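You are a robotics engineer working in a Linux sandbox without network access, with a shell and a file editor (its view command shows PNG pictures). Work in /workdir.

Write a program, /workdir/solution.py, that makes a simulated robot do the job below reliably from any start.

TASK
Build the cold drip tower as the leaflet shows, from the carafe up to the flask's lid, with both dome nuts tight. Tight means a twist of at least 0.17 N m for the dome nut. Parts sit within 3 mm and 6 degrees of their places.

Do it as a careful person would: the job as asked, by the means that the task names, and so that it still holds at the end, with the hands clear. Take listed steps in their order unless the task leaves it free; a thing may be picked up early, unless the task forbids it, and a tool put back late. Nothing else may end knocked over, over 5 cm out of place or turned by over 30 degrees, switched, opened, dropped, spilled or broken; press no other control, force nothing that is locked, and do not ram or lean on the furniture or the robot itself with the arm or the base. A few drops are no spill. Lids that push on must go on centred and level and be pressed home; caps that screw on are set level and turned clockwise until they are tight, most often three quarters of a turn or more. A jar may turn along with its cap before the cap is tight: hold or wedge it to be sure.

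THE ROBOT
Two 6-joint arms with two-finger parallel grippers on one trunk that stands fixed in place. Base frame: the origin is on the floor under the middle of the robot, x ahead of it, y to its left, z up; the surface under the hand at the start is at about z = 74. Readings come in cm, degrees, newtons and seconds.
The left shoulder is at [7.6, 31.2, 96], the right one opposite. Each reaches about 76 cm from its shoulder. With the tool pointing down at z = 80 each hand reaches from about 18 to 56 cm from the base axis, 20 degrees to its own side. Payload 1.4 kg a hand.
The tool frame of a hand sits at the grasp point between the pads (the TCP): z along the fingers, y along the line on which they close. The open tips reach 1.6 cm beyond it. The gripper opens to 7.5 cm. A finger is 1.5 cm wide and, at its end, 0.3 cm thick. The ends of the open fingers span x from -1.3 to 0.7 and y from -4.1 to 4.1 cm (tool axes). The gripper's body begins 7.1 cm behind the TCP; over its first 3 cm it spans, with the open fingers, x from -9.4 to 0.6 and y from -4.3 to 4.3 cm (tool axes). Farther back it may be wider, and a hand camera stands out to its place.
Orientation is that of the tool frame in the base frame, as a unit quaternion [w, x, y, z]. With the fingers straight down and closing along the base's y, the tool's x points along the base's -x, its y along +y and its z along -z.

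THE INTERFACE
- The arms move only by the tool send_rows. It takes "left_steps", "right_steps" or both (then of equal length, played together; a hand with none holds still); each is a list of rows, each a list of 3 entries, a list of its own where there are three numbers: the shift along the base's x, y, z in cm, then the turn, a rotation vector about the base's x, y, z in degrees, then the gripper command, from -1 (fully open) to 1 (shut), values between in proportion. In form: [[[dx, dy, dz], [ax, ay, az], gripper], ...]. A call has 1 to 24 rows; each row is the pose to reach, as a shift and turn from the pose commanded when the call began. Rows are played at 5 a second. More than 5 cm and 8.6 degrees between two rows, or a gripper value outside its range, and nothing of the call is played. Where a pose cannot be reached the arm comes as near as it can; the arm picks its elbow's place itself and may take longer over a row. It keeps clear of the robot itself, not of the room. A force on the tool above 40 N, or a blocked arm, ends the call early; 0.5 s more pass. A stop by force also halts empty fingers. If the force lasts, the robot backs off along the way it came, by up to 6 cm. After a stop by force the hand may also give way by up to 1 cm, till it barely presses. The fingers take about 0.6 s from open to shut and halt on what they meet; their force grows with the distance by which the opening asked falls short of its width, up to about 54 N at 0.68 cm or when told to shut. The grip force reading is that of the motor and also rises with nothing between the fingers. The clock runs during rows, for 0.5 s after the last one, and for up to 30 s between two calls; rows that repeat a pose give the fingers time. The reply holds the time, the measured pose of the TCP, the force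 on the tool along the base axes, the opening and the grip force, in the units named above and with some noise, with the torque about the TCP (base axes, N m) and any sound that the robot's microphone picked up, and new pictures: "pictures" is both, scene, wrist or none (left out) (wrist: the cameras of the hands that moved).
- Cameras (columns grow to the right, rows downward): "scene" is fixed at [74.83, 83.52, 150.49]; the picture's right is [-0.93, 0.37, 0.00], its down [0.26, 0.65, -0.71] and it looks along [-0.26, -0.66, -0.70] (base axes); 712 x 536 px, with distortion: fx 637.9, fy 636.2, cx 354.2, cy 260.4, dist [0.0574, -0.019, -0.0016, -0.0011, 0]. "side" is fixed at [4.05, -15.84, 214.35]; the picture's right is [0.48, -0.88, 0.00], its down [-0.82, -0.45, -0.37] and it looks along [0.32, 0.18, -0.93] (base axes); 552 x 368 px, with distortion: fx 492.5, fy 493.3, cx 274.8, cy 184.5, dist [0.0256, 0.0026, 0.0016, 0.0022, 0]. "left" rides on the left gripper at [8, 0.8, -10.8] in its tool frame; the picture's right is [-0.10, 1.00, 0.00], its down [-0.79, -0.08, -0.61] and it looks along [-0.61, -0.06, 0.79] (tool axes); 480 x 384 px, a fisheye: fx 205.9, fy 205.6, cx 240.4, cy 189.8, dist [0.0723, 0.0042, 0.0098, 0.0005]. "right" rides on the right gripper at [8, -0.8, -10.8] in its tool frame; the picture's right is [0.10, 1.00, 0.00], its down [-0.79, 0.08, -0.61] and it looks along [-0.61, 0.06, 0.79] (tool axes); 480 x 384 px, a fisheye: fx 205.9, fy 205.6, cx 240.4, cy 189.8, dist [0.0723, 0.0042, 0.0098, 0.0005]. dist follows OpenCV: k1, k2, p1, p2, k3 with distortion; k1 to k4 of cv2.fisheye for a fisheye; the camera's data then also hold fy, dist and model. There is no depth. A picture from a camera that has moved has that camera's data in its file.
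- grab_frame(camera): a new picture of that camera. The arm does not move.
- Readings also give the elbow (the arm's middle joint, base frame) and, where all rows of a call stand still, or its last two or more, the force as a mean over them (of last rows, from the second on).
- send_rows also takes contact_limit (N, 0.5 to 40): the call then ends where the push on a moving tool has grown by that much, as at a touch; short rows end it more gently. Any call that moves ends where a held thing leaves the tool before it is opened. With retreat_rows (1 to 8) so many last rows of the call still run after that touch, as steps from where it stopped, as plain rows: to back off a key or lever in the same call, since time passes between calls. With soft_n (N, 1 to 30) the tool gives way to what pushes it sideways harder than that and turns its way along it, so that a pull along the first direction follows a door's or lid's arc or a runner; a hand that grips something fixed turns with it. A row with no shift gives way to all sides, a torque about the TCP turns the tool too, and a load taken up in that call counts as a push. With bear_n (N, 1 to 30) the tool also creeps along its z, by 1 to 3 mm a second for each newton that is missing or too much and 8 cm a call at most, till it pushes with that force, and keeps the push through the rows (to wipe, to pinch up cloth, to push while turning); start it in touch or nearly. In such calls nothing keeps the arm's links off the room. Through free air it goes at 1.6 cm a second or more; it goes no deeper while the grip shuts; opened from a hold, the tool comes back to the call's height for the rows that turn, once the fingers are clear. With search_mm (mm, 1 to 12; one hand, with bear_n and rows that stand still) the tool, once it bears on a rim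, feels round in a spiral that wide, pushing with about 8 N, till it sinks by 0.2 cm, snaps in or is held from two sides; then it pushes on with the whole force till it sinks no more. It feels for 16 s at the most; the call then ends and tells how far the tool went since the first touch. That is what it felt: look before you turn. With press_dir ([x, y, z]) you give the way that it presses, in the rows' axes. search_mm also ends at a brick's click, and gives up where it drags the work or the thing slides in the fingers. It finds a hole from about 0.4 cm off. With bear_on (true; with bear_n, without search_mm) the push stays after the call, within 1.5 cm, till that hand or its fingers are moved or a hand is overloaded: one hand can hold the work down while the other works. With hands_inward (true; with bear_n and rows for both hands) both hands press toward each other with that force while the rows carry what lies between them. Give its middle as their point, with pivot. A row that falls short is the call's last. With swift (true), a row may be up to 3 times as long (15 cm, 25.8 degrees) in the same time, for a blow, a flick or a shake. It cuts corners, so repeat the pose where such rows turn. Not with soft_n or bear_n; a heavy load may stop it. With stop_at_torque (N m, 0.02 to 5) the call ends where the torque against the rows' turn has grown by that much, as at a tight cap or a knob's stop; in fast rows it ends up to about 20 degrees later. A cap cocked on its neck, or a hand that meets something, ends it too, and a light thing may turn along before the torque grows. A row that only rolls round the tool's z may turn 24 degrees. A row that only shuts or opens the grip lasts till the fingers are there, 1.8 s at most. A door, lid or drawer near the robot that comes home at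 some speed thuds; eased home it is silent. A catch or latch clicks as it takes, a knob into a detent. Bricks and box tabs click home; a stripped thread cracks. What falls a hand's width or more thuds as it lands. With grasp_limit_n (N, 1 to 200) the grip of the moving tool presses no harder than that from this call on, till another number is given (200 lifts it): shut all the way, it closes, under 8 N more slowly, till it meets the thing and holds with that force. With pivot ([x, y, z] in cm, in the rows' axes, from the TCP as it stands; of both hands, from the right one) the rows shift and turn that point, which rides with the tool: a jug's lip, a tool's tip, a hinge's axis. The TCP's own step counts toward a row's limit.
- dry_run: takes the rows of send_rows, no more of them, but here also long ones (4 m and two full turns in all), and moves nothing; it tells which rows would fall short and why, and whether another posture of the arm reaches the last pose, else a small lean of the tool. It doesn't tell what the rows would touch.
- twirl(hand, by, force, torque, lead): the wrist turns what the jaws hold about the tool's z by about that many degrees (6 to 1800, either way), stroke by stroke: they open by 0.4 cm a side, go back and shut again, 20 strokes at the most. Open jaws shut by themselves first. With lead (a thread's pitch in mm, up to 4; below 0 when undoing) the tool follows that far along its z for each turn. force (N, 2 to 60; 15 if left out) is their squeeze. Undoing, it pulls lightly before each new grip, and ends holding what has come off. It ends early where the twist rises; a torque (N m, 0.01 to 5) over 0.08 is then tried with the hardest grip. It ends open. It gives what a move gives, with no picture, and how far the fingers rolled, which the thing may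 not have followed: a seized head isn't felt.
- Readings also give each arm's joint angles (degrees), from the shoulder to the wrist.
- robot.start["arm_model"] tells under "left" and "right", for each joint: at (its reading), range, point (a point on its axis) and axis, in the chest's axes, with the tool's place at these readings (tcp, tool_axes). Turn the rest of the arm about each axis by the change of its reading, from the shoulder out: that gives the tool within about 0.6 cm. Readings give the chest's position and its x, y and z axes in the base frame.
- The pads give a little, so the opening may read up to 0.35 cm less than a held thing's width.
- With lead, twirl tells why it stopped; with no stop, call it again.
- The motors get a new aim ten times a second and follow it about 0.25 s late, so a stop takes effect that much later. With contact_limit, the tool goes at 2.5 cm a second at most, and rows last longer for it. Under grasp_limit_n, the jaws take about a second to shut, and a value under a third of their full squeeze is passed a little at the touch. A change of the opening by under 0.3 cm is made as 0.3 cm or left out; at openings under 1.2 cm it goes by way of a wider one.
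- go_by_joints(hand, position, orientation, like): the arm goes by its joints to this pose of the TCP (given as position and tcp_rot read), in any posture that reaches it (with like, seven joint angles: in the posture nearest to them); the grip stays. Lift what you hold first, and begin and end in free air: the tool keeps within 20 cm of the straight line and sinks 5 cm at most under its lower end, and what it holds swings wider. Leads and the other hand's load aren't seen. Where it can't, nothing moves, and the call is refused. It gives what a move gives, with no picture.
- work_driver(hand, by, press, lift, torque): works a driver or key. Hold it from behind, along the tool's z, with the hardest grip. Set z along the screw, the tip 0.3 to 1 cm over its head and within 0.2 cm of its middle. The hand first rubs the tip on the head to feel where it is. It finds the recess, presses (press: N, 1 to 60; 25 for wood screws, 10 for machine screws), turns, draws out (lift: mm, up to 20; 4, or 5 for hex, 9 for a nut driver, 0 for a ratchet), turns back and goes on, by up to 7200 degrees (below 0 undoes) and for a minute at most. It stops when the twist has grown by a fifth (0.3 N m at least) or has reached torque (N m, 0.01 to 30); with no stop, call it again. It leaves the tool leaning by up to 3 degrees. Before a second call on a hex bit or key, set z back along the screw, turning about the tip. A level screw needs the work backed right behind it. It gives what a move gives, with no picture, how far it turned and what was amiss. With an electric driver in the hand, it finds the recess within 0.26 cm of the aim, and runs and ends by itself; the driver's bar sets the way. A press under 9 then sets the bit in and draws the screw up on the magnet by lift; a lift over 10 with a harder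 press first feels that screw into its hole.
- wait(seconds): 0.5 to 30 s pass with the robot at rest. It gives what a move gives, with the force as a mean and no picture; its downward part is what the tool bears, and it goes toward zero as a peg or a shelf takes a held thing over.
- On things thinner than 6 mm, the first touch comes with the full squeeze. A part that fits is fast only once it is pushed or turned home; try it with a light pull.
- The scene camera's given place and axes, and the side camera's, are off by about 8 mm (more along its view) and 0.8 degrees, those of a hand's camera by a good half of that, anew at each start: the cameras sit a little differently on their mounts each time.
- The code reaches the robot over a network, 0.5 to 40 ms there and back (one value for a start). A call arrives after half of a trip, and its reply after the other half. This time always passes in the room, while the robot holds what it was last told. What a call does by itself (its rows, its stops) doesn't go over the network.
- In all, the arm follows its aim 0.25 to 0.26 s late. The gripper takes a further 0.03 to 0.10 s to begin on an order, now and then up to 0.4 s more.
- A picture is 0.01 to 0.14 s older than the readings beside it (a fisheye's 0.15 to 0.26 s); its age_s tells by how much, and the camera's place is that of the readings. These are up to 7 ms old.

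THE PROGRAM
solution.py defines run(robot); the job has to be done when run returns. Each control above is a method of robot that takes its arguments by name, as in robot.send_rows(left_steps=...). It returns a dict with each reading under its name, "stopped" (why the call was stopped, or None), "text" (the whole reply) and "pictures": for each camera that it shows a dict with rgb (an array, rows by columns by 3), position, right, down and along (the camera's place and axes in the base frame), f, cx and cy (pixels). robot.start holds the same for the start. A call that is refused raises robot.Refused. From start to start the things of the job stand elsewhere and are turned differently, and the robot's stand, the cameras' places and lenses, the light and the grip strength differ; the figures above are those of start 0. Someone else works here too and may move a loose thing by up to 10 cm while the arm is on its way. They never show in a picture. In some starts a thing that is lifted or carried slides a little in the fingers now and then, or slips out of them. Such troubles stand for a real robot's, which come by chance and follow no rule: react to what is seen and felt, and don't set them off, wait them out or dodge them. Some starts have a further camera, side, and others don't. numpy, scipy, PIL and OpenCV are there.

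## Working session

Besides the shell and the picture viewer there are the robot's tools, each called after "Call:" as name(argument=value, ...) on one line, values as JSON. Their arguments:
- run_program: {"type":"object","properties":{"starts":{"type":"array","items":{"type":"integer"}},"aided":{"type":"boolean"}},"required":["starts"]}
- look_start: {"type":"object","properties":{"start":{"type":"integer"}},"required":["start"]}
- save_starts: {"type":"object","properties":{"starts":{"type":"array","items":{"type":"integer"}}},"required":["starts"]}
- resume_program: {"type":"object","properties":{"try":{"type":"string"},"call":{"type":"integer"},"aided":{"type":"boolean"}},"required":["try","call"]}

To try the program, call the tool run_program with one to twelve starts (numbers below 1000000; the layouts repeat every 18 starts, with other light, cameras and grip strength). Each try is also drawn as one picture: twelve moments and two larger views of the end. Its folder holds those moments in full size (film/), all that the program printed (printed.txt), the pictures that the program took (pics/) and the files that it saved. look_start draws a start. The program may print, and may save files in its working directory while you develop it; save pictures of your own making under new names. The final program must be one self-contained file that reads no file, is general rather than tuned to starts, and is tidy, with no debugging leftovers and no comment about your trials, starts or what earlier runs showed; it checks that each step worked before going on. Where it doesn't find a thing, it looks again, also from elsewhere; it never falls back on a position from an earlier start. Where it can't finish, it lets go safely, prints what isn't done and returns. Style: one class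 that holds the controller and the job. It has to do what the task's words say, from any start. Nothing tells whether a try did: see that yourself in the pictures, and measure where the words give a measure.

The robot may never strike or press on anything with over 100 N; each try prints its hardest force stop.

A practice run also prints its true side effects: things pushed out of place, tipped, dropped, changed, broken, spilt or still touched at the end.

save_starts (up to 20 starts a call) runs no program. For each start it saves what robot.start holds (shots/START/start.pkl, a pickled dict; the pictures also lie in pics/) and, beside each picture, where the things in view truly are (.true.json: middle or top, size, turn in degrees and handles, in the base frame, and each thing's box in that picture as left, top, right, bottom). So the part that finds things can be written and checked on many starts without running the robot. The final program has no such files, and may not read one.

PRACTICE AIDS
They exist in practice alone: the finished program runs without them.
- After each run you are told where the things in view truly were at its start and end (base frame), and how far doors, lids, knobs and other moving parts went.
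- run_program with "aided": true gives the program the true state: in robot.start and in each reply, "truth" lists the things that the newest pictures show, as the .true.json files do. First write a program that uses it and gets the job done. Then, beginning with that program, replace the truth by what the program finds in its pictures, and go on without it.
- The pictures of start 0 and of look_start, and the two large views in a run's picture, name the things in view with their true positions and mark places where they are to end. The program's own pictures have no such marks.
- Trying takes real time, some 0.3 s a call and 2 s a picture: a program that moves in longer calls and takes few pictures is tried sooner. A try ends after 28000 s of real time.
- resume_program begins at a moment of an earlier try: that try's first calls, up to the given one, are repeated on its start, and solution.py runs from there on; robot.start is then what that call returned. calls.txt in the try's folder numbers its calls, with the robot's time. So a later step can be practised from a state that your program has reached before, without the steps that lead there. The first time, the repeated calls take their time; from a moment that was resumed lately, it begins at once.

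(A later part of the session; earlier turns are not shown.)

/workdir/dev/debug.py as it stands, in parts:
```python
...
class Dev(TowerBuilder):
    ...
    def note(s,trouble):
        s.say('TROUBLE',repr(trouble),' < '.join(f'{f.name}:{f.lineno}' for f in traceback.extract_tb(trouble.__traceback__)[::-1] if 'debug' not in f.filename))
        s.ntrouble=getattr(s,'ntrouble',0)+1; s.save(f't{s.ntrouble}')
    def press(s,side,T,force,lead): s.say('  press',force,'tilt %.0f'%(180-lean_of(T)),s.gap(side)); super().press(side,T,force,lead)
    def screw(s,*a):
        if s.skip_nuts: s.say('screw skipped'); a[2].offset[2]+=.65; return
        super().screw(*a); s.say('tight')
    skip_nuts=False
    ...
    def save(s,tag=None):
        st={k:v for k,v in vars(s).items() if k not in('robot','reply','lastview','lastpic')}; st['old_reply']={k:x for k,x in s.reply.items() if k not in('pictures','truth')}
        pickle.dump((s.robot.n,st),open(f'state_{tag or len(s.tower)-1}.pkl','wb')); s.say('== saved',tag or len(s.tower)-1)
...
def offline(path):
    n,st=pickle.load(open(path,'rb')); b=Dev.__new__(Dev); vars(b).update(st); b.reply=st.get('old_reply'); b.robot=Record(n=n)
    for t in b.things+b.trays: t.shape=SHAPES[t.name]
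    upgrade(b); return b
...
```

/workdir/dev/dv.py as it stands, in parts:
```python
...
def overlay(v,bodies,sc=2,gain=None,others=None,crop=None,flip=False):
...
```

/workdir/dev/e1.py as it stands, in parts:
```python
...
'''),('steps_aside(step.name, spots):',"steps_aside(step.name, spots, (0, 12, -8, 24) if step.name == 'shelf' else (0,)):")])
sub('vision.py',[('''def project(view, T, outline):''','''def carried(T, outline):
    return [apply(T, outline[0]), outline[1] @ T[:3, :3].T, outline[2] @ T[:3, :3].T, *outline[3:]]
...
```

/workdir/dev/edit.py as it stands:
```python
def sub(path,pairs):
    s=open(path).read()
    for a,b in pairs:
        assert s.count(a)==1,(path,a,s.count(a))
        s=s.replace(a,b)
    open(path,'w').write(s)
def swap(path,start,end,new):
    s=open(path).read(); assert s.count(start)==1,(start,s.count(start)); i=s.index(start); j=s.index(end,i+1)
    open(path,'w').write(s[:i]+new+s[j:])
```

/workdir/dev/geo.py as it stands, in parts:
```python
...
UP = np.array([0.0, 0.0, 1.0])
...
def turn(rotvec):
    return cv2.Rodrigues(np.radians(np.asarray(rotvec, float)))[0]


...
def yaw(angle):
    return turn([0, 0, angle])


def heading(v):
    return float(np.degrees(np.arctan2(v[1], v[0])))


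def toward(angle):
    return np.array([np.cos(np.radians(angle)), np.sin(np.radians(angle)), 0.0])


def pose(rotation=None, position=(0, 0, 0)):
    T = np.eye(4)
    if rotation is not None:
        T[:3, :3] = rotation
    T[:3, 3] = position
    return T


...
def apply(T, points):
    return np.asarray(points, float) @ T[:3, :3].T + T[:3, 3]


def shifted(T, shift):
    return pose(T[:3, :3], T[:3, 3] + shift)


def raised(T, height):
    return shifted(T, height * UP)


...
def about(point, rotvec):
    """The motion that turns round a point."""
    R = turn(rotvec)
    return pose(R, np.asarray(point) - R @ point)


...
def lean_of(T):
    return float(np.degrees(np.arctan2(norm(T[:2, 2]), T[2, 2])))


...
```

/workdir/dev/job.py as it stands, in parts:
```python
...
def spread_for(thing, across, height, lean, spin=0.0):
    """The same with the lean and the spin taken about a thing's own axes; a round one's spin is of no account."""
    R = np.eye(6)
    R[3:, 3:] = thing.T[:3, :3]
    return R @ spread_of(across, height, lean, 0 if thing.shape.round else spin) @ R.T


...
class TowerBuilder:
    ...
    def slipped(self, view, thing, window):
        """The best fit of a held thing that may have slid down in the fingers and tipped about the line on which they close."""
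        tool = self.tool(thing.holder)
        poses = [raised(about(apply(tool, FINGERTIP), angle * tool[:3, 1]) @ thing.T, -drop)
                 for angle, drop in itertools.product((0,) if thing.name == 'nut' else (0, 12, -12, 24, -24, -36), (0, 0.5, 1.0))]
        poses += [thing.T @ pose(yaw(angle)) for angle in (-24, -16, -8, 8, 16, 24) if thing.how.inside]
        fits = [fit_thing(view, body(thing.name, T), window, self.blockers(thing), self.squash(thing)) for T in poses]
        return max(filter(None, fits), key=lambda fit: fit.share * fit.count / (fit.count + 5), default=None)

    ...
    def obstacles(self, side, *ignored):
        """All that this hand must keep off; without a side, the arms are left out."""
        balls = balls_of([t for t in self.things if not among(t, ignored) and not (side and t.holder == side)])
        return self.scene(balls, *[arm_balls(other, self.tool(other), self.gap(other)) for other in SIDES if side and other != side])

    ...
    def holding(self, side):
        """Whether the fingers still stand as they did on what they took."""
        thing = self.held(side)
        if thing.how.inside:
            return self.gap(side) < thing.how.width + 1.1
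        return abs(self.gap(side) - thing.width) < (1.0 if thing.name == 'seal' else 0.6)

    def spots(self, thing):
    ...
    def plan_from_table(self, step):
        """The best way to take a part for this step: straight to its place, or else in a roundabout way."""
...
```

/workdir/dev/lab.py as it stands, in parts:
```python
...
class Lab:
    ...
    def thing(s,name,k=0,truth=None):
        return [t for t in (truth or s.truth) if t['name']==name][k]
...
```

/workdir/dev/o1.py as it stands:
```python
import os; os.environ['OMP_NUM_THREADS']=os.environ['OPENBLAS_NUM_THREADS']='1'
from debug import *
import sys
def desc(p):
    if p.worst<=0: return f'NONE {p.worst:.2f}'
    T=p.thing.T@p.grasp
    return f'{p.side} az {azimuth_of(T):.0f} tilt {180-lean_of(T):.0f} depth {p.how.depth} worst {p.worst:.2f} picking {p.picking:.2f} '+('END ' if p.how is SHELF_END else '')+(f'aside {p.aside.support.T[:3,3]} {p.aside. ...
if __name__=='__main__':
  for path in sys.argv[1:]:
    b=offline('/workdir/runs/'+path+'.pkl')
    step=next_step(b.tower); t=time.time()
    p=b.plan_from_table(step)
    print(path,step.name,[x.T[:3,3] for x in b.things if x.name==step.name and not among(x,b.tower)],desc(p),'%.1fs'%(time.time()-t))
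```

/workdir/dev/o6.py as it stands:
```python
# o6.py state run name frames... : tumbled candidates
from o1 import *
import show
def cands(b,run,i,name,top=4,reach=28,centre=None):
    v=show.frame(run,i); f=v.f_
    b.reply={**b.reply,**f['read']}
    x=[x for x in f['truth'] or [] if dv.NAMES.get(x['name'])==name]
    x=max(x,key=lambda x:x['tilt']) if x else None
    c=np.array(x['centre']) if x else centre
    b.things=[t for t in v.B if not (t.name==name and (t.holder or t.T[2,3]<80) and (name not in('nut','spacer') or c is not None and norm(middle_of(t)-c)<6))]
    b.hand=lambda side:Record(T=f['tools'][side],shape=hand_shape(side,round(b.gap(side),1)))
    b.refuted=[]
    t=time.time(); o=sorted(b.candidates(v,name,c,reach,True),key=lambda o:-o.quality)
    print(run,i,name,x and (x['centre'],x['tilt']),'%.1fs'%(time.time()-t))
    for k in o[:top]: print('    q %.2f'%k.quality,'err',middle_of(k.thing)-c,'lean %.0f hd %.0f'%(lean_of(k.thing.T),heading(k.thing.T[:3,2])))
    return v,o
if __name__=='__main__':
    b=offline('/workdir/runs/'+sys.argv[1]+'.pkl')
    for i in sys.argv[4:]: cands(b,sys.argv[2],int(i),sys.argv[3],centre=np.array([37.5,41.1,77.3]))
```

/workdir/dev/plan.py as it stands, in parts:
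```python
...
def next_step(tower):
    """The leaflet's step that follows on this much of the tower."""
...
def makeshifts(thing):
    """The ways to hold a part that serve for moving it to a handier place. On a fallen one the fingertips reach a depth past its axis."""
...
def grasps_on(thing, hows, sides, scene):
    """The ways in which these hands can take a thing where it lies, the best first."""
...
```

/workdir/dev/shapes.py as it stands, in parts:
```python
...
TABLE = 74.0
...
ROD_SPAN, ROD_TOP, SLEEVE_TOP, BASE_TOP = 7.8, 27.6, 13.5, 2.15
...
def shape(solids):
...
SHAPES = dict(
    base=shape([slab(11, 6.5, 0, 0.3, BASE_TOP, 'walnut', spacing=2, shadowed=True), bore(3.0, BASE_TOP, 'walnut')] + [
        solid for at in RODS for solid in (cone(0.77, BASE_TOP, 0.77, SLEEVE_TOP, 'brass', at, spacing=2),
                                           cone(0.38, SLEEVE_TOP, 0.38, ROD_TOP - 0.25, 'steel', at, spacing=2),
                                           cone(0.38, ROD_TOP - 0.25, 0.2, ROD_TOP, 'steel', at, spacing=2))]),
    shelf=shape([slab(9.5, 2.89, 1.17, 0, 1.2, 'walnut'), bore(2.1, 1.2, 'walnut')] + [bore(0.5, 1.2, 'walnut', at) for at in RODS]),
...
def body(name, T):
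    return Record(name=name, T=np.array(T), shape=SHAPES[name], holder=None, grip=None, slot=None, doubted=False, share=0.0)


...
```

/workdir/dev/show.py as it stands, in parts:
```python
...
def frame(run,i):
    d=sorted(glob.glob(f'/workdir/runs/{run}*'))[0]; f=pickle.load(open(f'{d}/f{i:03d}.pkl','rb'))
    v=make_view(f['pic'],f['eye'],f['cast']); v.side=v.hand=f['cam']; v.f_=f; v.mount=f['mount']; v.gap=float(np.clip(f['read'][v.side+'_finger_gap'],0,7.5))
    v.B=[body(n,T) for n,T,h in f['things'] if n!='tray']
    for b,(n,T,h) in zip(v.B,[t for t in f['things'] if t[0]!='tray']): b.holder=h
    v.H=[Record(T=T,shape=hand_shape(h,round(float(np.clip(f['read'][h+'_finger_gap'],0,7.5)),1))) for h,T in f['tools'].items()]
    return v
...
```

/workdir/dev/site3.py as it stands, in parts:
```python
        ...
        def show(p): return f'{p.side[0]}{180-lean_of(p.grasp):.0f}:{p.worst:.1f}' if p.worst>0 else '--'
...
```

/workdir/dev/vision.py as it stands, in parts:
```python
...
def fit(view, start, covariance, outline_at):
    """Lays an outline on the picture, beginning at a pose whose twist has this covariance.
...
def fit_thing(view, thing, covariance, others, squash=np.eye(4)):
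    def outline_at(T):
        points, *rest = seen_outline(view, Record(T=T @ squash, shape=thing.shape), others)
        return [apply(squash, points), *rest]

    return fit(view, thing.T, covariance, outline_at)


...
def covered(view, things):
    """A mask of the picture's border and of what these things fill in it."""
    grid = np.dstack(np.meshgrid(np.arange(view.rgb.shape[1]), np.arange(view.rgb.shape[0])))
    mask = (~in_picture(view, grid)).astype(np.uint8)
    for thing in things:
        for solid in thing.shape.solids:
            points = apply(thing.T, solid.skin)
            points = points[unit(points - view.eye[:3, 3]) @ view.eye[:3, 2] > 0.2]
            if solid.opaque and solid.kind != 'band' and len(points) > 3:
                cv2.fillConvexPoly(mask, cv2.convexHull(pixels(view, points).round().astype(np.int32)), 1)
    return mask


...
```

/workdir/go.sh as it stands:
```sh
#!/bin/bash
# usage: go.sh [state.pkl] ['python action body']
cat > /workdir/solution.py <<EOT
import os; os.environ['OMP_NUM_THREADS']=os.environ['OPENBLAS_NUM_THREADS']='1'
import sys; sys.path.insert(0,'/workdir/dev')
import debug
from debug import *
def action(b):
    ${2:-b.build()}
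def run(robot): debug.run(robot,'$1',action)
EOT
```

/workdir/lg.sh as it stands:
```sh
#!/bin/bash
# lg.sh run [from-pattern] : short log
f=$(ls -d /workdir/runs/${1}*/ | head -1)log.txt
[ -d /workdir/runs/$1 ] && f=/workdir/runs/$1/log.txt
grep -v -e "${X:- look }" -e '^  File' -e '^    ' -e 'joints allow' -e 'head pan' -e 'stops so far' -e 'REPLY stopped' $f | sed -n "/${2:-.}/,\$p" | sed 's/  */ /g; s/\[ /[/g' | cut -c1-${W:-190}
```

View /workdir/v/s.png

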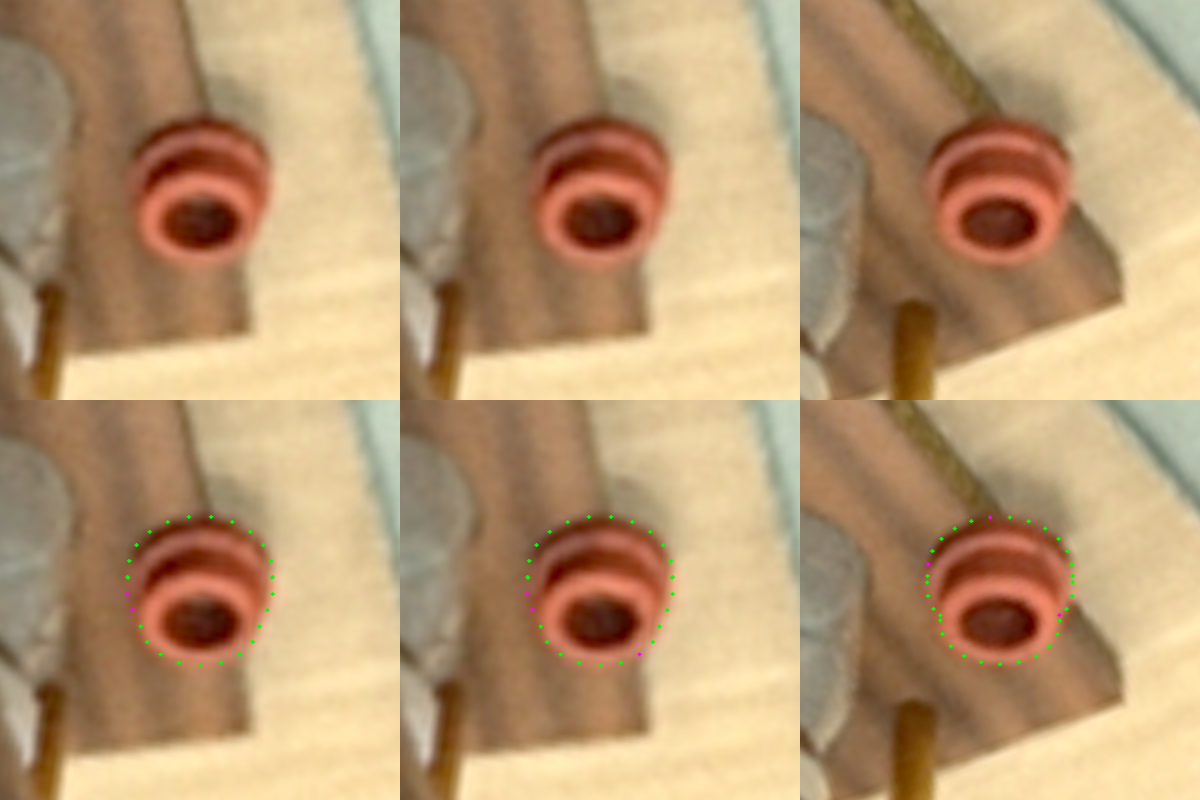

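```bash
cd /workdir/dev; python3 - <<'EOF'
from edit import *
sub('vision.py',[("""            if solid.opaque and solid.kind != 'band' and len(points) > 3:
""","""            if solid.opaque and solid.kind != 'band' and len(points) > 3 and (thing.shape.round or points[:, 2].max() > TABLE + BASE_TOP + 0.3):
"""),("A mask of the picture's border and of what these things fill in it.","A mask of the picture's border and of what these things fill in it, but for low plates, on which something may lie.")])
EOF
python3 o6.py 043_start10/state_12 043_start10 seal 344 345 346; python3 - <<'EOF'
from o1 import *
b=offline('/workdir/runs/053_start50/state_t2.pkl')
R=yaw(74)@turn([0,90,0]); T=pose(R,np.array([37.85,41.25,77.3])-R@SHAPES['carafe'].middle)
for t in b.things:
    if t.name=='carafe': t.T=T
print(desc(b.plan_from_table(next_step(b.tower))))
c=[t for t in b.things if t.name=='carafe'][0]
o=grasps_on(c,makeshifts(c),SIDES,b.obstacles(None)); print([(x.side,round(x.picking,2)) for x in o])
b=offline('/workdir/runs/051_start45/state_t3.pkl')
R=yaw(100)@turn([0,90,0]); T=pose(R,np.array([31.6,-12.3,76.9])-R@SHAPES['valve'].middle)
for t in b.things:
    if t.name=='valve': t.T=T; t.holder=None
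print(desc(b.plan_from_table(next_step(b.tower))))
EOF
```

```text
043_start10 344 seal ([50.6, 16.3, 77.3], 180) 2.4s
    q 0.79 err [0.1  0.02 0.02] lean 179 hd -62
    q 0.78 err [ 1.12 -0.25 -0.88] lean 173 hd 163
    q 0.63 err [ 0.24  0.05 -0.24] lean 9 hd -16
    q 0.63 err [-1.09  0.4   0.8 ] lean 74 hd -50
043_start10 345 seal ([50.6, 16.3, 77.3], 180) 2.5s
    q 0.79 err [0.13 0.05 0.01] lean 179 hd -67
    q 0.67 err [-1.    0.3   0.74] lean 78 hd 17
    q 0.63 err [ 0.25  0.02 -0.28] lean 8 hd -21
    q 0.63 err [ 0.51  0.14 -0.95] lean 77 hd -51
043_start10 346 seal ([50.6, 16.3, 77.3], 180) 2.4s
    q 0.88 err [0.13 0.05 0.03] lean 179 hd -104
    q 0.79 err [ 1.14 -0.7  -0.91] lean 170 hd 127
    q 0.57 err [-0.66  0.12  0.87] lean 66 hd 122
    q 0.57 err [ 0.2  -0.06 -0.24] lean 8 hd -33
left az 74 tilt 33 depth 0.7 worst 0.80 picking 0.99 meet [27.28  1.83 93.59] lean 51
[('left', 0.6), ('left', np.float64(0.99)), ('left', 0.6), ('left', np.float64(0.99)), ('left', np.float64(0.38)), ('left', np.float64(0.45)), ('left', 0.6), ('left', 0.6), ('left', 0.6), ('left', 0.6), ('left', np.float64(0.91)), ('left', np.float64(0.49)), ('left', np.float64(0.24)), ('left', 0.6), ('left', np.float64(0.49))]
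right az 100 tilt 41 depth 1.2 worst 0.80 picking 1.40 meet [ 38.09 -14.12 103.82] lean 45
```

```bash
cd /workdir/dev; python3 - <<'EOF'
from edit import *
sub('debug.py',[("""s.save(f't{s.ntrouble}')
""","""s.save(f't{s.ntrouble}')
        s.patience-=1
        if s.patience<0: raise KeyError('out of patience')
    patience=12
""")])
EOF
cd ..; ./go.sh /workdir/runs/051_start50/state_t1.pkl 'b.patience=2; b.persist(b.add_part,next_step(b.tower))'
```

```text
(no output)
```

Call:
resume_program(try="051_start50", call=25, aided=true)

```text
start 50: the program ran to its end; ended at 206 s after 70 calls; force stops 0; side effects: none; picture: runs/054_start50/film.png
truly, at the start (base frame, cm): drip tower base middle [35.1, 12.2, 87.8], turned 151.0 degrees; small carafe middle [43.0, 52.1, 78.7], turned -87.0 degrees; drip collar middle [35.5, 51.0, 75.5], turned 103.0 degrees; tower shelf middle [37.5, -3.6, 75.4], turned 0.0 degrees; tower shelf middle [36.5, -18.8, 76.2], turned -90.0 degrees; spacer tube middle [29.3, -8.8, 79.6], turned -90.0 degrees; spacer tube middle [29.3, -28.8, 79.6], turned -90.0 degrees; grounds beaker middle [43.3, 43.6, 78.0], turned -87.0 degrees; stem filter middle [33.9, 43.1, 76.7], turned -87.0 degrees; spreader dish middle [34.2, 34.7, 75.2], turned -87.0 degrees; drip valve middle [27.8, -18.8, 76.4], turned -90.0 degrees; flask seal middle [24.2, 47.2, 75.5], turned -87.0 degrees; water flask middle [43.7, 35.1, 79.1], turned -87.0 degrees; flask lid middle [24.6, 38.2, 75.9], turned -87.0 degrees; dome nut middle [23.6, -11.3, 75.6], turned 90.0 degrees; dome nut middle [23.6, -26.3, 75.6], turned 90.0 degrees
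truly, at the end (base frame, cm): drip tower base middle [35.1, 12.2, 87.8], turned 151.0 degrees; small carafe middle [35.1, 12.3, 79.9], turned -144.0 degrees; drip collar middle [35.5, 51.0, 75.5], turned 103.0 degrees; tower shelf middle [37.5, -3.6, 75.4], turned 0.0 degrees; tower shelf middle [36.5, -18.8, 76.2], turned -90.0 degrees; spacer tube middle [29.3, -8.8, 79.6], turned -90.0 degrees; spacer tube middle [29.3, -28.8, 79.6], turned -90.0 degrees; grounds beaker middle [43.5, 43.5, 78.0], turned -91.0 degrees; stem filter middle [33.6, 43.2, 76.7], turned -89.0 degrees; spreader dish middle [35.3, 32.1, 75.7], turned -36.0 degrees; drip valve middle [27.8, -18.8, 76.4], turned -90.0 degrees; flask seal middle [24.2, 47.2, 75.5], turned -87.0 degrees; water flask middle [43.7, 35.1, 79.1], turned -89.0 degrees; flask lid middle [24.6, 38.2, 75.9], turned -87.0 degrees; dome nut middle [23.6, -11.3, 75.6], turned 90.0 degrees; dome nut middle [23.6, -26.3, 75.6], turned 90.0 degrees
parts 1 wall 172 cpu 42
```

```bash
cd /workdir; X=xxxx W=200 ./lg.sh 054_start50 | head -48
```

```text
[25 79s] LOST carafe [36.98 32.51 90.52] gap 3.28
[26 81s] FIND AGAIN carafe [36.98 32.51 74.4 ]
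[28 82s] f9 look l base:0.92/0.9/247 flas:0.95/0.8/95 lid:0.97/1.0/37 beak:0.92/0.8/85 
[28 82s] TRUTH elsewhere carafe [37.5, 41.1, 77.3] tilt 90 yaw -14.0
[28 82s] TRUTH elsewhere dish [35.3, 32.1, 75.7] tilt 12 yaw -36.0
[28 82s] f10 find l ['flask', 'beaker', 'carafe'] flas:0.93/0.8/101 beak:0.93/0.8/85 cara:0.84/0.8/44 flask err[0.34 0.01 -0.01] lean 0.5/0 | beaker err[0.47 0.18 -0.13] lean 0.4/0 | carafe err[0.55 0
[28 82s] f10 find l ['dish', 'filter'] dish:0.88/1.0/78 filt:0.93/1.0/57 dish err[0.34 0.09 -0.1 ] lean 12.5/12 | filter err[0.2 0.08 0.18] lean 0.5/0
[28 82s] FIND AGAIN flask [44.08 35.09 74.33]
[30 93s] f10 look l base:0.90/0.9/118 cara:0.82/0.8/58 beak:0.93/0.8/95 dish:1.00/1.0/90 
[30 93s] FIND AGAIN filter [33.97 43.29 74.54]
[32 96s] f11 look l cara:0.83/0.8/49 flas:0.92/0.9/76 lid:0.90/1.0/63 beak:0.96/0.8/84 
[32 96s] pick carafe left az 75 tilt 33 worst 0.8 [36.89 37.27 77.13]
[34 107s] f12 look l flas:0.92/0.9/170 dish:0.97/1.0/107 lid:0.93/0.9/74 beak:0.91/0.9/98 cara:0.78/0.9/65 err[0.5 0.44 -0.25] lean 91.1/90
[36 109s] f13 look l flas:0.85/0.9/111 dish:0.91/1.0/144 lid:0.90/0.9/89 beak:0.91/0.9/50 cara:0.68/0.8/47 err[0.47 0.45 -0.1 ] lean 91.1/90
[40 116s] CUT stopped in row 6 (left hand): the held thing left the tool; the commanded pose is now the measured one
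[40 116s] TROUBLE RuntimeError('stopped in row 6 (left hand): the held thing left the tool; the commanded pose is now the measured one') drive:410 < follow:415 < glide:419 < pick:598 < fetch:700 < add
[40 116s] == saved t2
[40 116s] LOST carafe [36.85 37.35 81.55] gap 2.78
[41 117s] FIND AGAIN carafe [36.85 37.35 74.4 ]
[44 122s] f14 look l lid:0.94/1.0/62 flas:0.91/0.8/84 dish:0.92/1.0/93 beak:0.93/0.8/93 
[44 122s] TRUTH elsewhere carafe [37.8, 39.8, 77.3] tilt 90 yaw -6.0
[44 122s] f15 find l ['flask', 'beaker', 'carafe'] flas:0.90/0.8/84 beak:0.92/0.8/94 cara:0.85/0.8/59 flask err[0.39 0.04 -0.07] lean 0.4/0 | beaker err[0.54 0.2 -0.18] lean 0.3/0 | carafe err[0.61 0.
[44 122s] FIND AGAIN flask [44.12 35.12 74.28]
[46 130s] f15 look l base:0.90/0.9/112 cara:0.85/0.8/60 beak:0.94/0.8/95 dish:0.99/1.0/91 
[46 130s] pick carafe left az 83 tilt 24 worst 0.4 [37.76 35.83 77.12]
[48 138s] f16 look l flas:0.91/0.8/178 dish:1.00/0.9/134 beak:0.91/0.8/96 lid:0.93/1.0/84 cara:0.84/0.8/71 err[0.42 0.34 -0.22] lean 91.0/90
[51 141s] f17 look l flas:0.90/0.9/170 dish:0.95/0.9/139 lid:0.93/1.0/84 beak:0.89/0.8/43 cara:0.81/0.8/78 err[0.4 0.37 -0.2 ] lean 91.0/90
[56 147s] f18 look l flas:0.95/0.8/173 dish:0.98/0.9/136 beak:0.86/0.7/50 lid:0.90/1.0/125 cara*:0.78/0.9/76 err[0.42 0.4 -0.12] lean 91.8/91
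[56 147s] gap 5.67 grip moved [-0.07 -0.05 -0.14 -0.02 0.13 -0.22]
[56 147s] PASS carafe left [32.15 -1.94 92.17] lean 37
[61 166s] f19 look l shel:-? spac:0.95/1.0/65 shel:0.92/0.9/118 spac:0.98/1.0/42 cara*:0.72/0.8/75 err[0.33 -0.06 0.39] lean 39.1/38
[62 166s] f20 look r shel:0.96/1.0/74 spac:-? base:0.91/0.9/139 flas:-? cara*:0.84/0.8/101 err[0.27 0.09 0.24] lean 38.3/38
[64 170s] f21 look r shel:1.00/1.0/71 base:0.90/0.9/141 flas:-? cara*:0.84/0.8/149 err[0.25 0.29 0.19] lean 38.0/38
[66 172s] f22 look r shel:0.98/0.9/105 base:0.90/0.9/164 flas:0.48/0.9/16? cara*:0.88/0.9/133 err[0.24 0.29 0.16] lean 37.9/38
[72 179s] f23 look r shel:0.97/0.9/107 base:0.90/0.9/201 flas:0.67/0.9/37 cara*:0.83/0.9/135 err[0.44 0.56 0.22] lean 36.5/38
[72 179s] passed gap 5.75 grip moved [-0.23 -0.08 0.07 0.78 1.72 -0.38]
[72 179s] seat carafe
[76 192s] f24 look r shel:0.86/0.9/210 flas:-? dish:-? beak:-? base:0.90/0.8/136 cara*:0.74/0.9/136 err[0.32 0.64 -0.05] lean 0.6/0
[77 192s] f25 look l dish:0.92/1.0/66 shel:0.93/0.9/71 shel:0.74/0.9/66 spac:-? base:0.87/0.9/232 cara*:0.84/0.9/36 err[0.23 0.56 0.01] lean 0.6/0
[77 192s] miss [4.65 8.62 -4.98 0.62 -0.18 0. ] true [-4.7 -8.9 5. ] 0 F [-1.4, -1.7, 0.3] lag [0.3 0.33 0.53] gap 5.75
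[79 196s] f26 look r flas:-? dish:0.67/0.9/18 beak:-? lid:0.82/0.8/31 base:0.86/0.8/272 cara*:0.83/0.8/137 err[0.36 0.61 -0.08] lean 1.6/1
[80 196s] f27 look l dish:0.90/1.0/66 shel:0.85/0.8/42 shel:0.50/0.7/33? spac:-? base:0.89/0.9/199 cara*:0.69/0.9/44 err[0.28 0.48 -0.04] lean 1.4/1
[80 196s] miss [0.31 0.79 -1.23 1.36 -0.28 0. ] true [-0.4 -0.9 1.3] 1 F [-1.3, -2.3, -0.2] lag [0.28 0.49 0.65] gap 5.75
[82 197s] f28 look r flas:-? dish:0.78/0.9/28 beak:-? lid:0.77/0.8/30 base:0.90/0.9/299 cara*:0.76/0.8/137 err[0.32 0.51 -0.04] lean 0.4/1
[83 197s] f29 look l dish:0.90/1.0/66 shel:0.88/0.8/41 shel:0.67/0.9/38 spac:-? base:0.91/0.9/193 cara*:0.78/1.0/44 err[0.26 0.42 -0.03] lean 0.5/1
[83 197s] miss [0. -0.08 -1.33 -0.47 0.05 0. ] true [-0.1 -0.1 1.4] 1 F [-0.8, -0.7, -0.9] lag [0.22 0.43 0.51] gap 5.75
[85 200s] f30 look r flas:-? dish:0.85/0.7/19 beak:0.92/0.8/11 lid:0.93/0.7/24 base:0.88/0.9/290 cara*:0.85/0.8/131 err[0.28 0.4 -0.04] lean 0.1/1
[86 200s] f31 look l dish:0.91/1.0/67 shel:0.85/0.8/40 shel:0.36/0.4/16? spac:-? base:0.87/0.9/178 cara*:0.73/0.9/40 err[0.23 0.32 -0.01] lean 0.2/1
```

View /workdir/runs/054_start50/film.png

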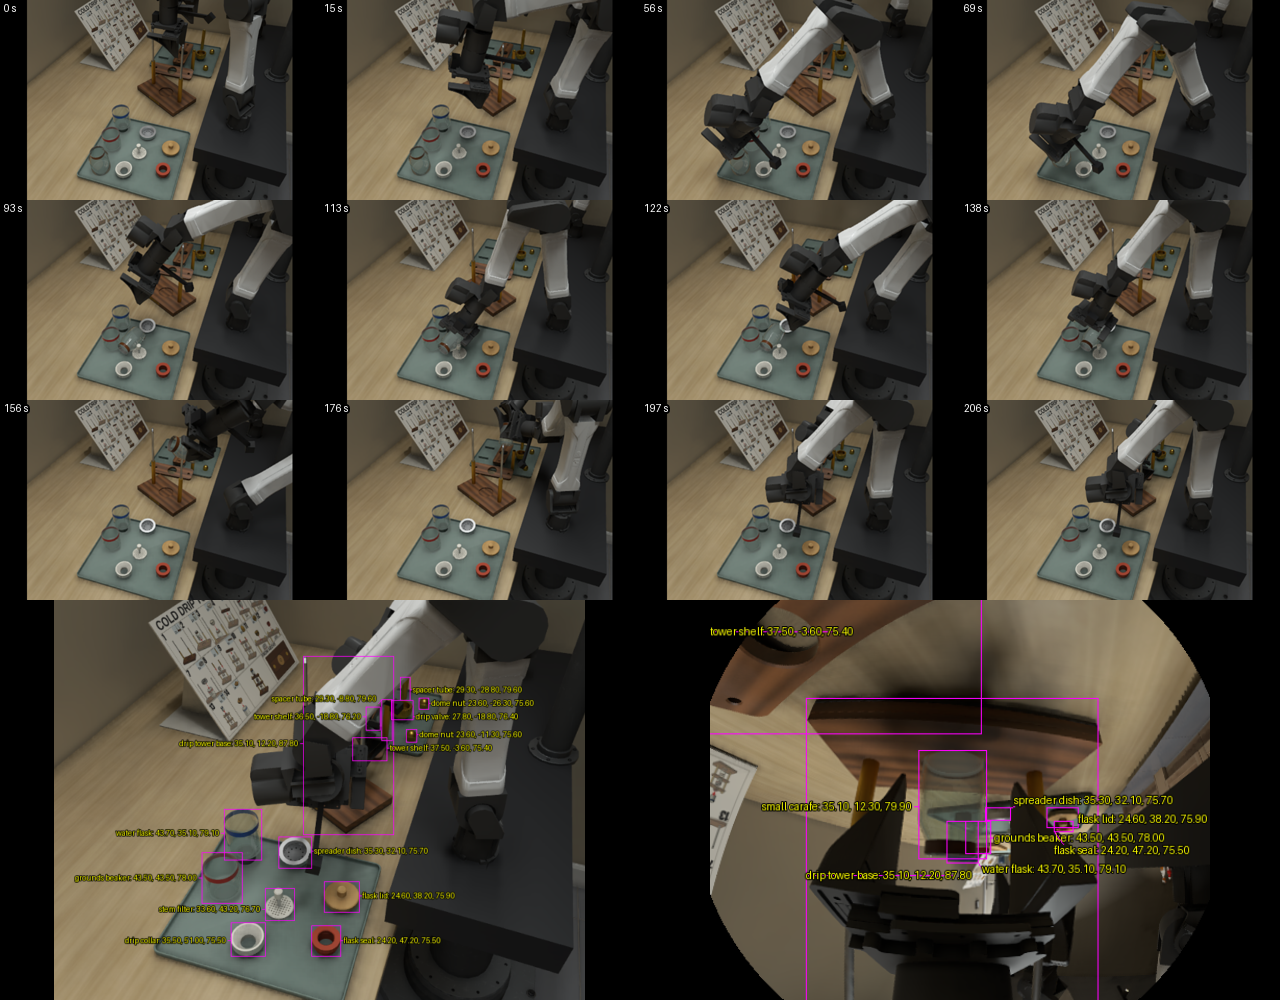

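```bash
cd /workdir; X=xxxx W=200 ./lg.sh 051_start49 'pick shelf' | head -24; cd dev; python3 - <<'EOF'
from o1 import *
import show
from dv import *
cols=[]
for i in (53,54,55):
    v=show.frame('051_start49',i)
    s=[t for t in v.B if t.name=='shelf' and (t.holder or t.T[0,3]<60)][0]
    print(i,v.f_['tag'],s.holder,s.T[:3,3],heading(s.T[:3,0]),s.T[:3,2],[(x['centre'],x['yaw'],x['tilt']) for x in v.f_['truth'] if 'shelf' in x['name']])
    cols.append(overlay(v,[s],1,others=v.B+v.H,flip=True))
cv2.imwrite('/workdir/v/s.png',np.hstack(cols)[...,::-1])
EOF
```

```text
[119 180s] pick shelf right az -4 tilt 33 worst 0.4 [56.25 -22.21 75.36]
[122 190s] f53 look r spac:0.97/0.9/110 valv:0.85/1.0/84 shel:0.84/0.9/160 shel:0.86/1.0/245 err[0.07 0.24 -0.09] lean 3.3/3
[125 192s] f54 look r spac:0.97/0.9/82 valv:0.79/1.0/112 shel:0.67/0.8/161 shel:0.90/0.9/237 err[0.04 0.24 -0.08] lean 3.2/3
[135 213s] RELOCATE right [-0.74 0.43 -0.29 0.22 0.18 -0.6 ]
[135 213s] f55 look r spac:0.98/0.9/53 valv:0.87/1.0/76 shel:0.77/0.9/105 shel*:0.49/0.7/253 err[-2.03 -0.32 -0.99] lean 31.8/1
[135 213s] gap 3.08 grip moved [2.07 -1.03 0.57 -4.51 29.96 1.19]
[135 213s] STAND shelf [56. -17.41 75.56] (-8,)
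[137 219s] f56 look r spac:0.99/1.0/70 shel:0.84/0.9/158 flas:0.86/0.9/13 shel*:0.59/0.8/100 err[-0.72 -0.49 -2.58] lean 9.0/23
[139 222s] f57 look r spac:1.00/1.0/92 valv:0.89/1.0/95 shel:0.75/1.0/28 flas:0.75/0.9/30 shel*:0.45/0.4/100? err[-0.85 -0.66 -2.61] lean 8.6/24
[141 226s] f58 look r spac:0.97/1.0/33 spac:1.00/1.0/35 valv:0.79/1.0/135 shel:0.44/0.8/40? shel*:0.44/0.6/134 err[-0.29 -0.31 -1.74] lean 8.1/25
[143 229s] f59 look r spac:1.00/1.0/108 spac:-? valv:0.84/0.9/212 shel:-? shel*:0.82/0.8/68 err[0.07 -0.39 -1.42] lean 3.9/25
[144 230s] let go
[147 234s] f60 look r spac:1.00/1.0/102 valv:0.86/0.8/191 spac:1.00/1.0/100 shel:0.60/0.7/107 shel:0.40/0.9/145! err[-0.26 0.19 -0.07] lean 0.1/2
[147 234s] pick shelf right az 35 tilt 33 worst 0.8 [55.94 -17.4 75.53]
[150 240s] f61 look r valv:0.81/0.9/204 spac:0.97/0.9/96 shel:0.60/0.9/43 base:0.89/0.9/59 shel:0.31/0.4/273! err[-0.25 0.19 -0.07] lean 0.1/2
[150 240s] TROUBLE RuntimeError('the shelf is not where it was') pick:546 < fetch:638 < add_part:868 < persist:959
[150 240s] == saved t1
[150 240s] FIND AGAIN shelf [55.95 -17.41 75.53]
[153 244s] f62 look r base:0.82/0.8/177 spac:0.97/0.9/64 spac:0.98/1.0/56 cara:0.48/0.9/22? 
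[153 244s] f63 find r ['shelf'] shel:0.92/1.0/135 shelf err[-0.21 0.51 -0.33] lean 5.2/2
[153 244s] pick shelf right az -24 tilt 38 worst 0.8 [56.03 -17.11 75.28]
[155 249s] f63 look r spac:0.99/1.0/98 valv:0.74/0.9/194 shel:0.84/0.8/163 shel:0.90/1.0/205 err[-0.38 0.39 -0.05] lean 2.5/2
[159 253s] f64 look r spac:1.00/1.0/71 valv:0.75/0.9/202 shel:0.80/0.8/163 shel:0.87/0.9/192 err[-0.39 0.41 -0.04] lean 2.5/2
[166 264s] f65 look r spac:1.00/1.0/82 valv:0.59/0.9/123? shel:0.95/0.9/135 shel*:0.88/0.9/234 err[-0.44 0.45 -0.07] lean 2.8/3
53 look None [ 56.24 -22.15  75.41] 71.32938309227131 [ 0.05 -0.02  1.  ] [([70.3, -3.1, 75.7], 64.0, 6), ([56.2, -22.4, 76.1], -109.0, 3)]
54 look None [ 56.21 -22.14  75.42] 71.22368372078557 [ 0.05 -0.02  1.  ] [([70.3, -3.1, 75.7], 64.0, 6), ([56.2, -22.4, 76.1], -109.0, 3)]
55 look right [ 55.16 -21.83  77.9 ] 74.00260380355404 [ 0.51 -0.14  0.85] [([71.0, -3.2, 75.7], 68.0, 6), ([57.5, -21.6, 79.4], -106.0, 1)]
```

View /workdir/v/s.png

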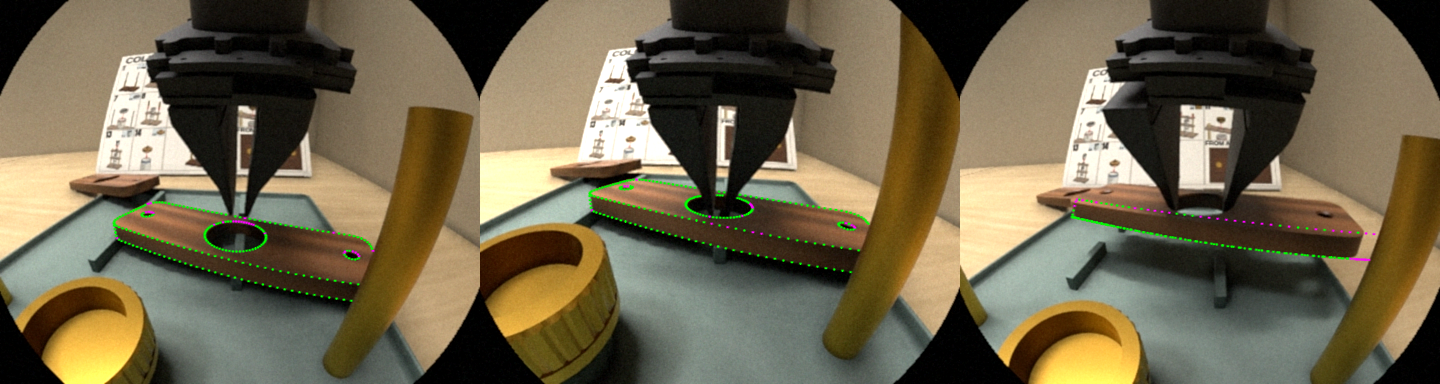

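```bash
cd /workdir/dev; python3 - <<'EOF'
from o1 import *
import show
v0=show.frame('051_start49',54); v=show.frame('051_start49',55)
s0=[t for t in v0.B if t.name=='shelf' and t.T[0,3]<60][0]
s=[t for t in v.B if t.name=='shelf' and t.holder][0]
tool=v.f_['tools']['right']
T0=raised(s0.T,4.3)+0; T0[:2,3]+=[-.74+0.7,.43]
print(tool[:3,3],T0[:3,3])
others=[t for t in v.B if t is not s]+v.H
win=spread_for(s,.3,.25,5,3)+SLIP/3
for angle, drop in itertools.product((0, 12, -12, 24, -24, -36), (0, 0.5, 1.0)):
    T=raised(about(apply(tool, FINGERTIP), angle * tool[:3, 1]) @ T0, -drop)
    r=fit_thing(v,body('shelf',T),win,others)
    if r: print(angle,drop,'share %.2f tint %.2f count %.0f ext %.0f'%(r.share,r.tint,r.count,r.extent),r.T[:3,3],'lean %.0f'%lean_of(r.T), np.linalg.slogdet(r.information+np.linalg.inv(win))[1].round(1))
EOF
```

```text
[ 56.49 -21.02  80.65] [ 56.17 -21.71  79.72]
0 0 share 0.89 tint 0.84 count 246 ext 95 [ 56.82 -21.08  78.77] lean 1 34.8
0 0.5 share 0.88 tint 0.84 count 246 ext 95 [ 56.83 -21.09  78.77] lean 1 34.8
0 1.0 share 0.87 tint 0.84 count 245 ext 95 [ 56.85 -21.1   78.75] lean 1 34.3
12 0 share 0.53 tint 0.75 count 253 ext 94 [ 55.68 -21.87  79.18] lean 4 33.7
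12 0.5 share 0.62 tint 0.75 count 262 ext 94 [ 56.34 -21.54  78.92] lean 2 33.2
12 1.0 share 0.88 tint 0.84 count 246 ext 95 [ 56.83 -21.09  78.77] lean 1 34.7
-12 0 share 0.55 tint 0.74 count 254 ext 97 [ 55.88 -21.13  79.18] lean 4 33.6
-12 0.5 share 0.85 tint 0.84 count 254 ext 94 [ 56.82 -21.11  78.77] lean 1 34.6
-12 1.0 share 0.84 tint 0.83 count 253 ext 94 [ 56.84 -21.11  78.76] lean 1 34.6
24 0 share 0.58 tint 0.77 count 132 ext 105 [ 55.92 -21.61  79.15] lean 29 30.3
24 0.5 share 0.61 tint 0.77 count 132 ext 105 [ 55.98 -21.71  79.12] lean 30 30.6
24 1.0 share 0.54 tint 0.80 count 100 ext 100 [ 56.66 -21.65  78.67] lean 25 21.9
-24 0 share 0.48 tint 0.59 count 247 ext 97 [ 56.58 -21.06  79.26] lean 6 33.5
-24 0.5 share 0.38 tint 0.60 count 267 ext 98 [ 56.05 -21.74  78.64] lean 11 34.7
-24 1.0 share 0.40 tint 0.60 count 264 ext 97 [ 56.2  -21.6   78.62] lean 12 34.6
-36 0 share 0.32 tint 0.52 count 251 ext 99 [ 56.68 -21.38  79.29] lean 28 33.0
-36 0.5 share 0.23 tint 0.47 count 252 ext 97 [ 56.1  -21.52  78.79] lean 25 32.6
-36 1.0 share 0.25 tint 0.45 count 248 ext 96 [ 55.76 -21.78  78.76] lean 25 31.7
```

```bash
cd /workdir/dev; python3 - <<'EOF'
from edit import *
sub('job.py',[("""        poses += [thing.T @ pose(yaw(angle)) for angle in (-24, -16, -8, 8, 16, 24) if thing.how.inside]
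""","""        if thing.how.inside:
            poses += [thing.T @ pose(yaw(angle)) for angle in (-24, -16, -8, 8, 16, 24)]
            poses += [shifted(thing.T, toward(angle) - 0.5 * UP) for angle in range(0, 360, 60)]
"""),("key=lambda fit: fit.share * fit.count / (fit.count + 5)","key=lambda fit: fit.share * fit.count ** 0.15")])
EOF
cd ..; ./go.sh '' 'b.build()'
```

```text
(no output)
```

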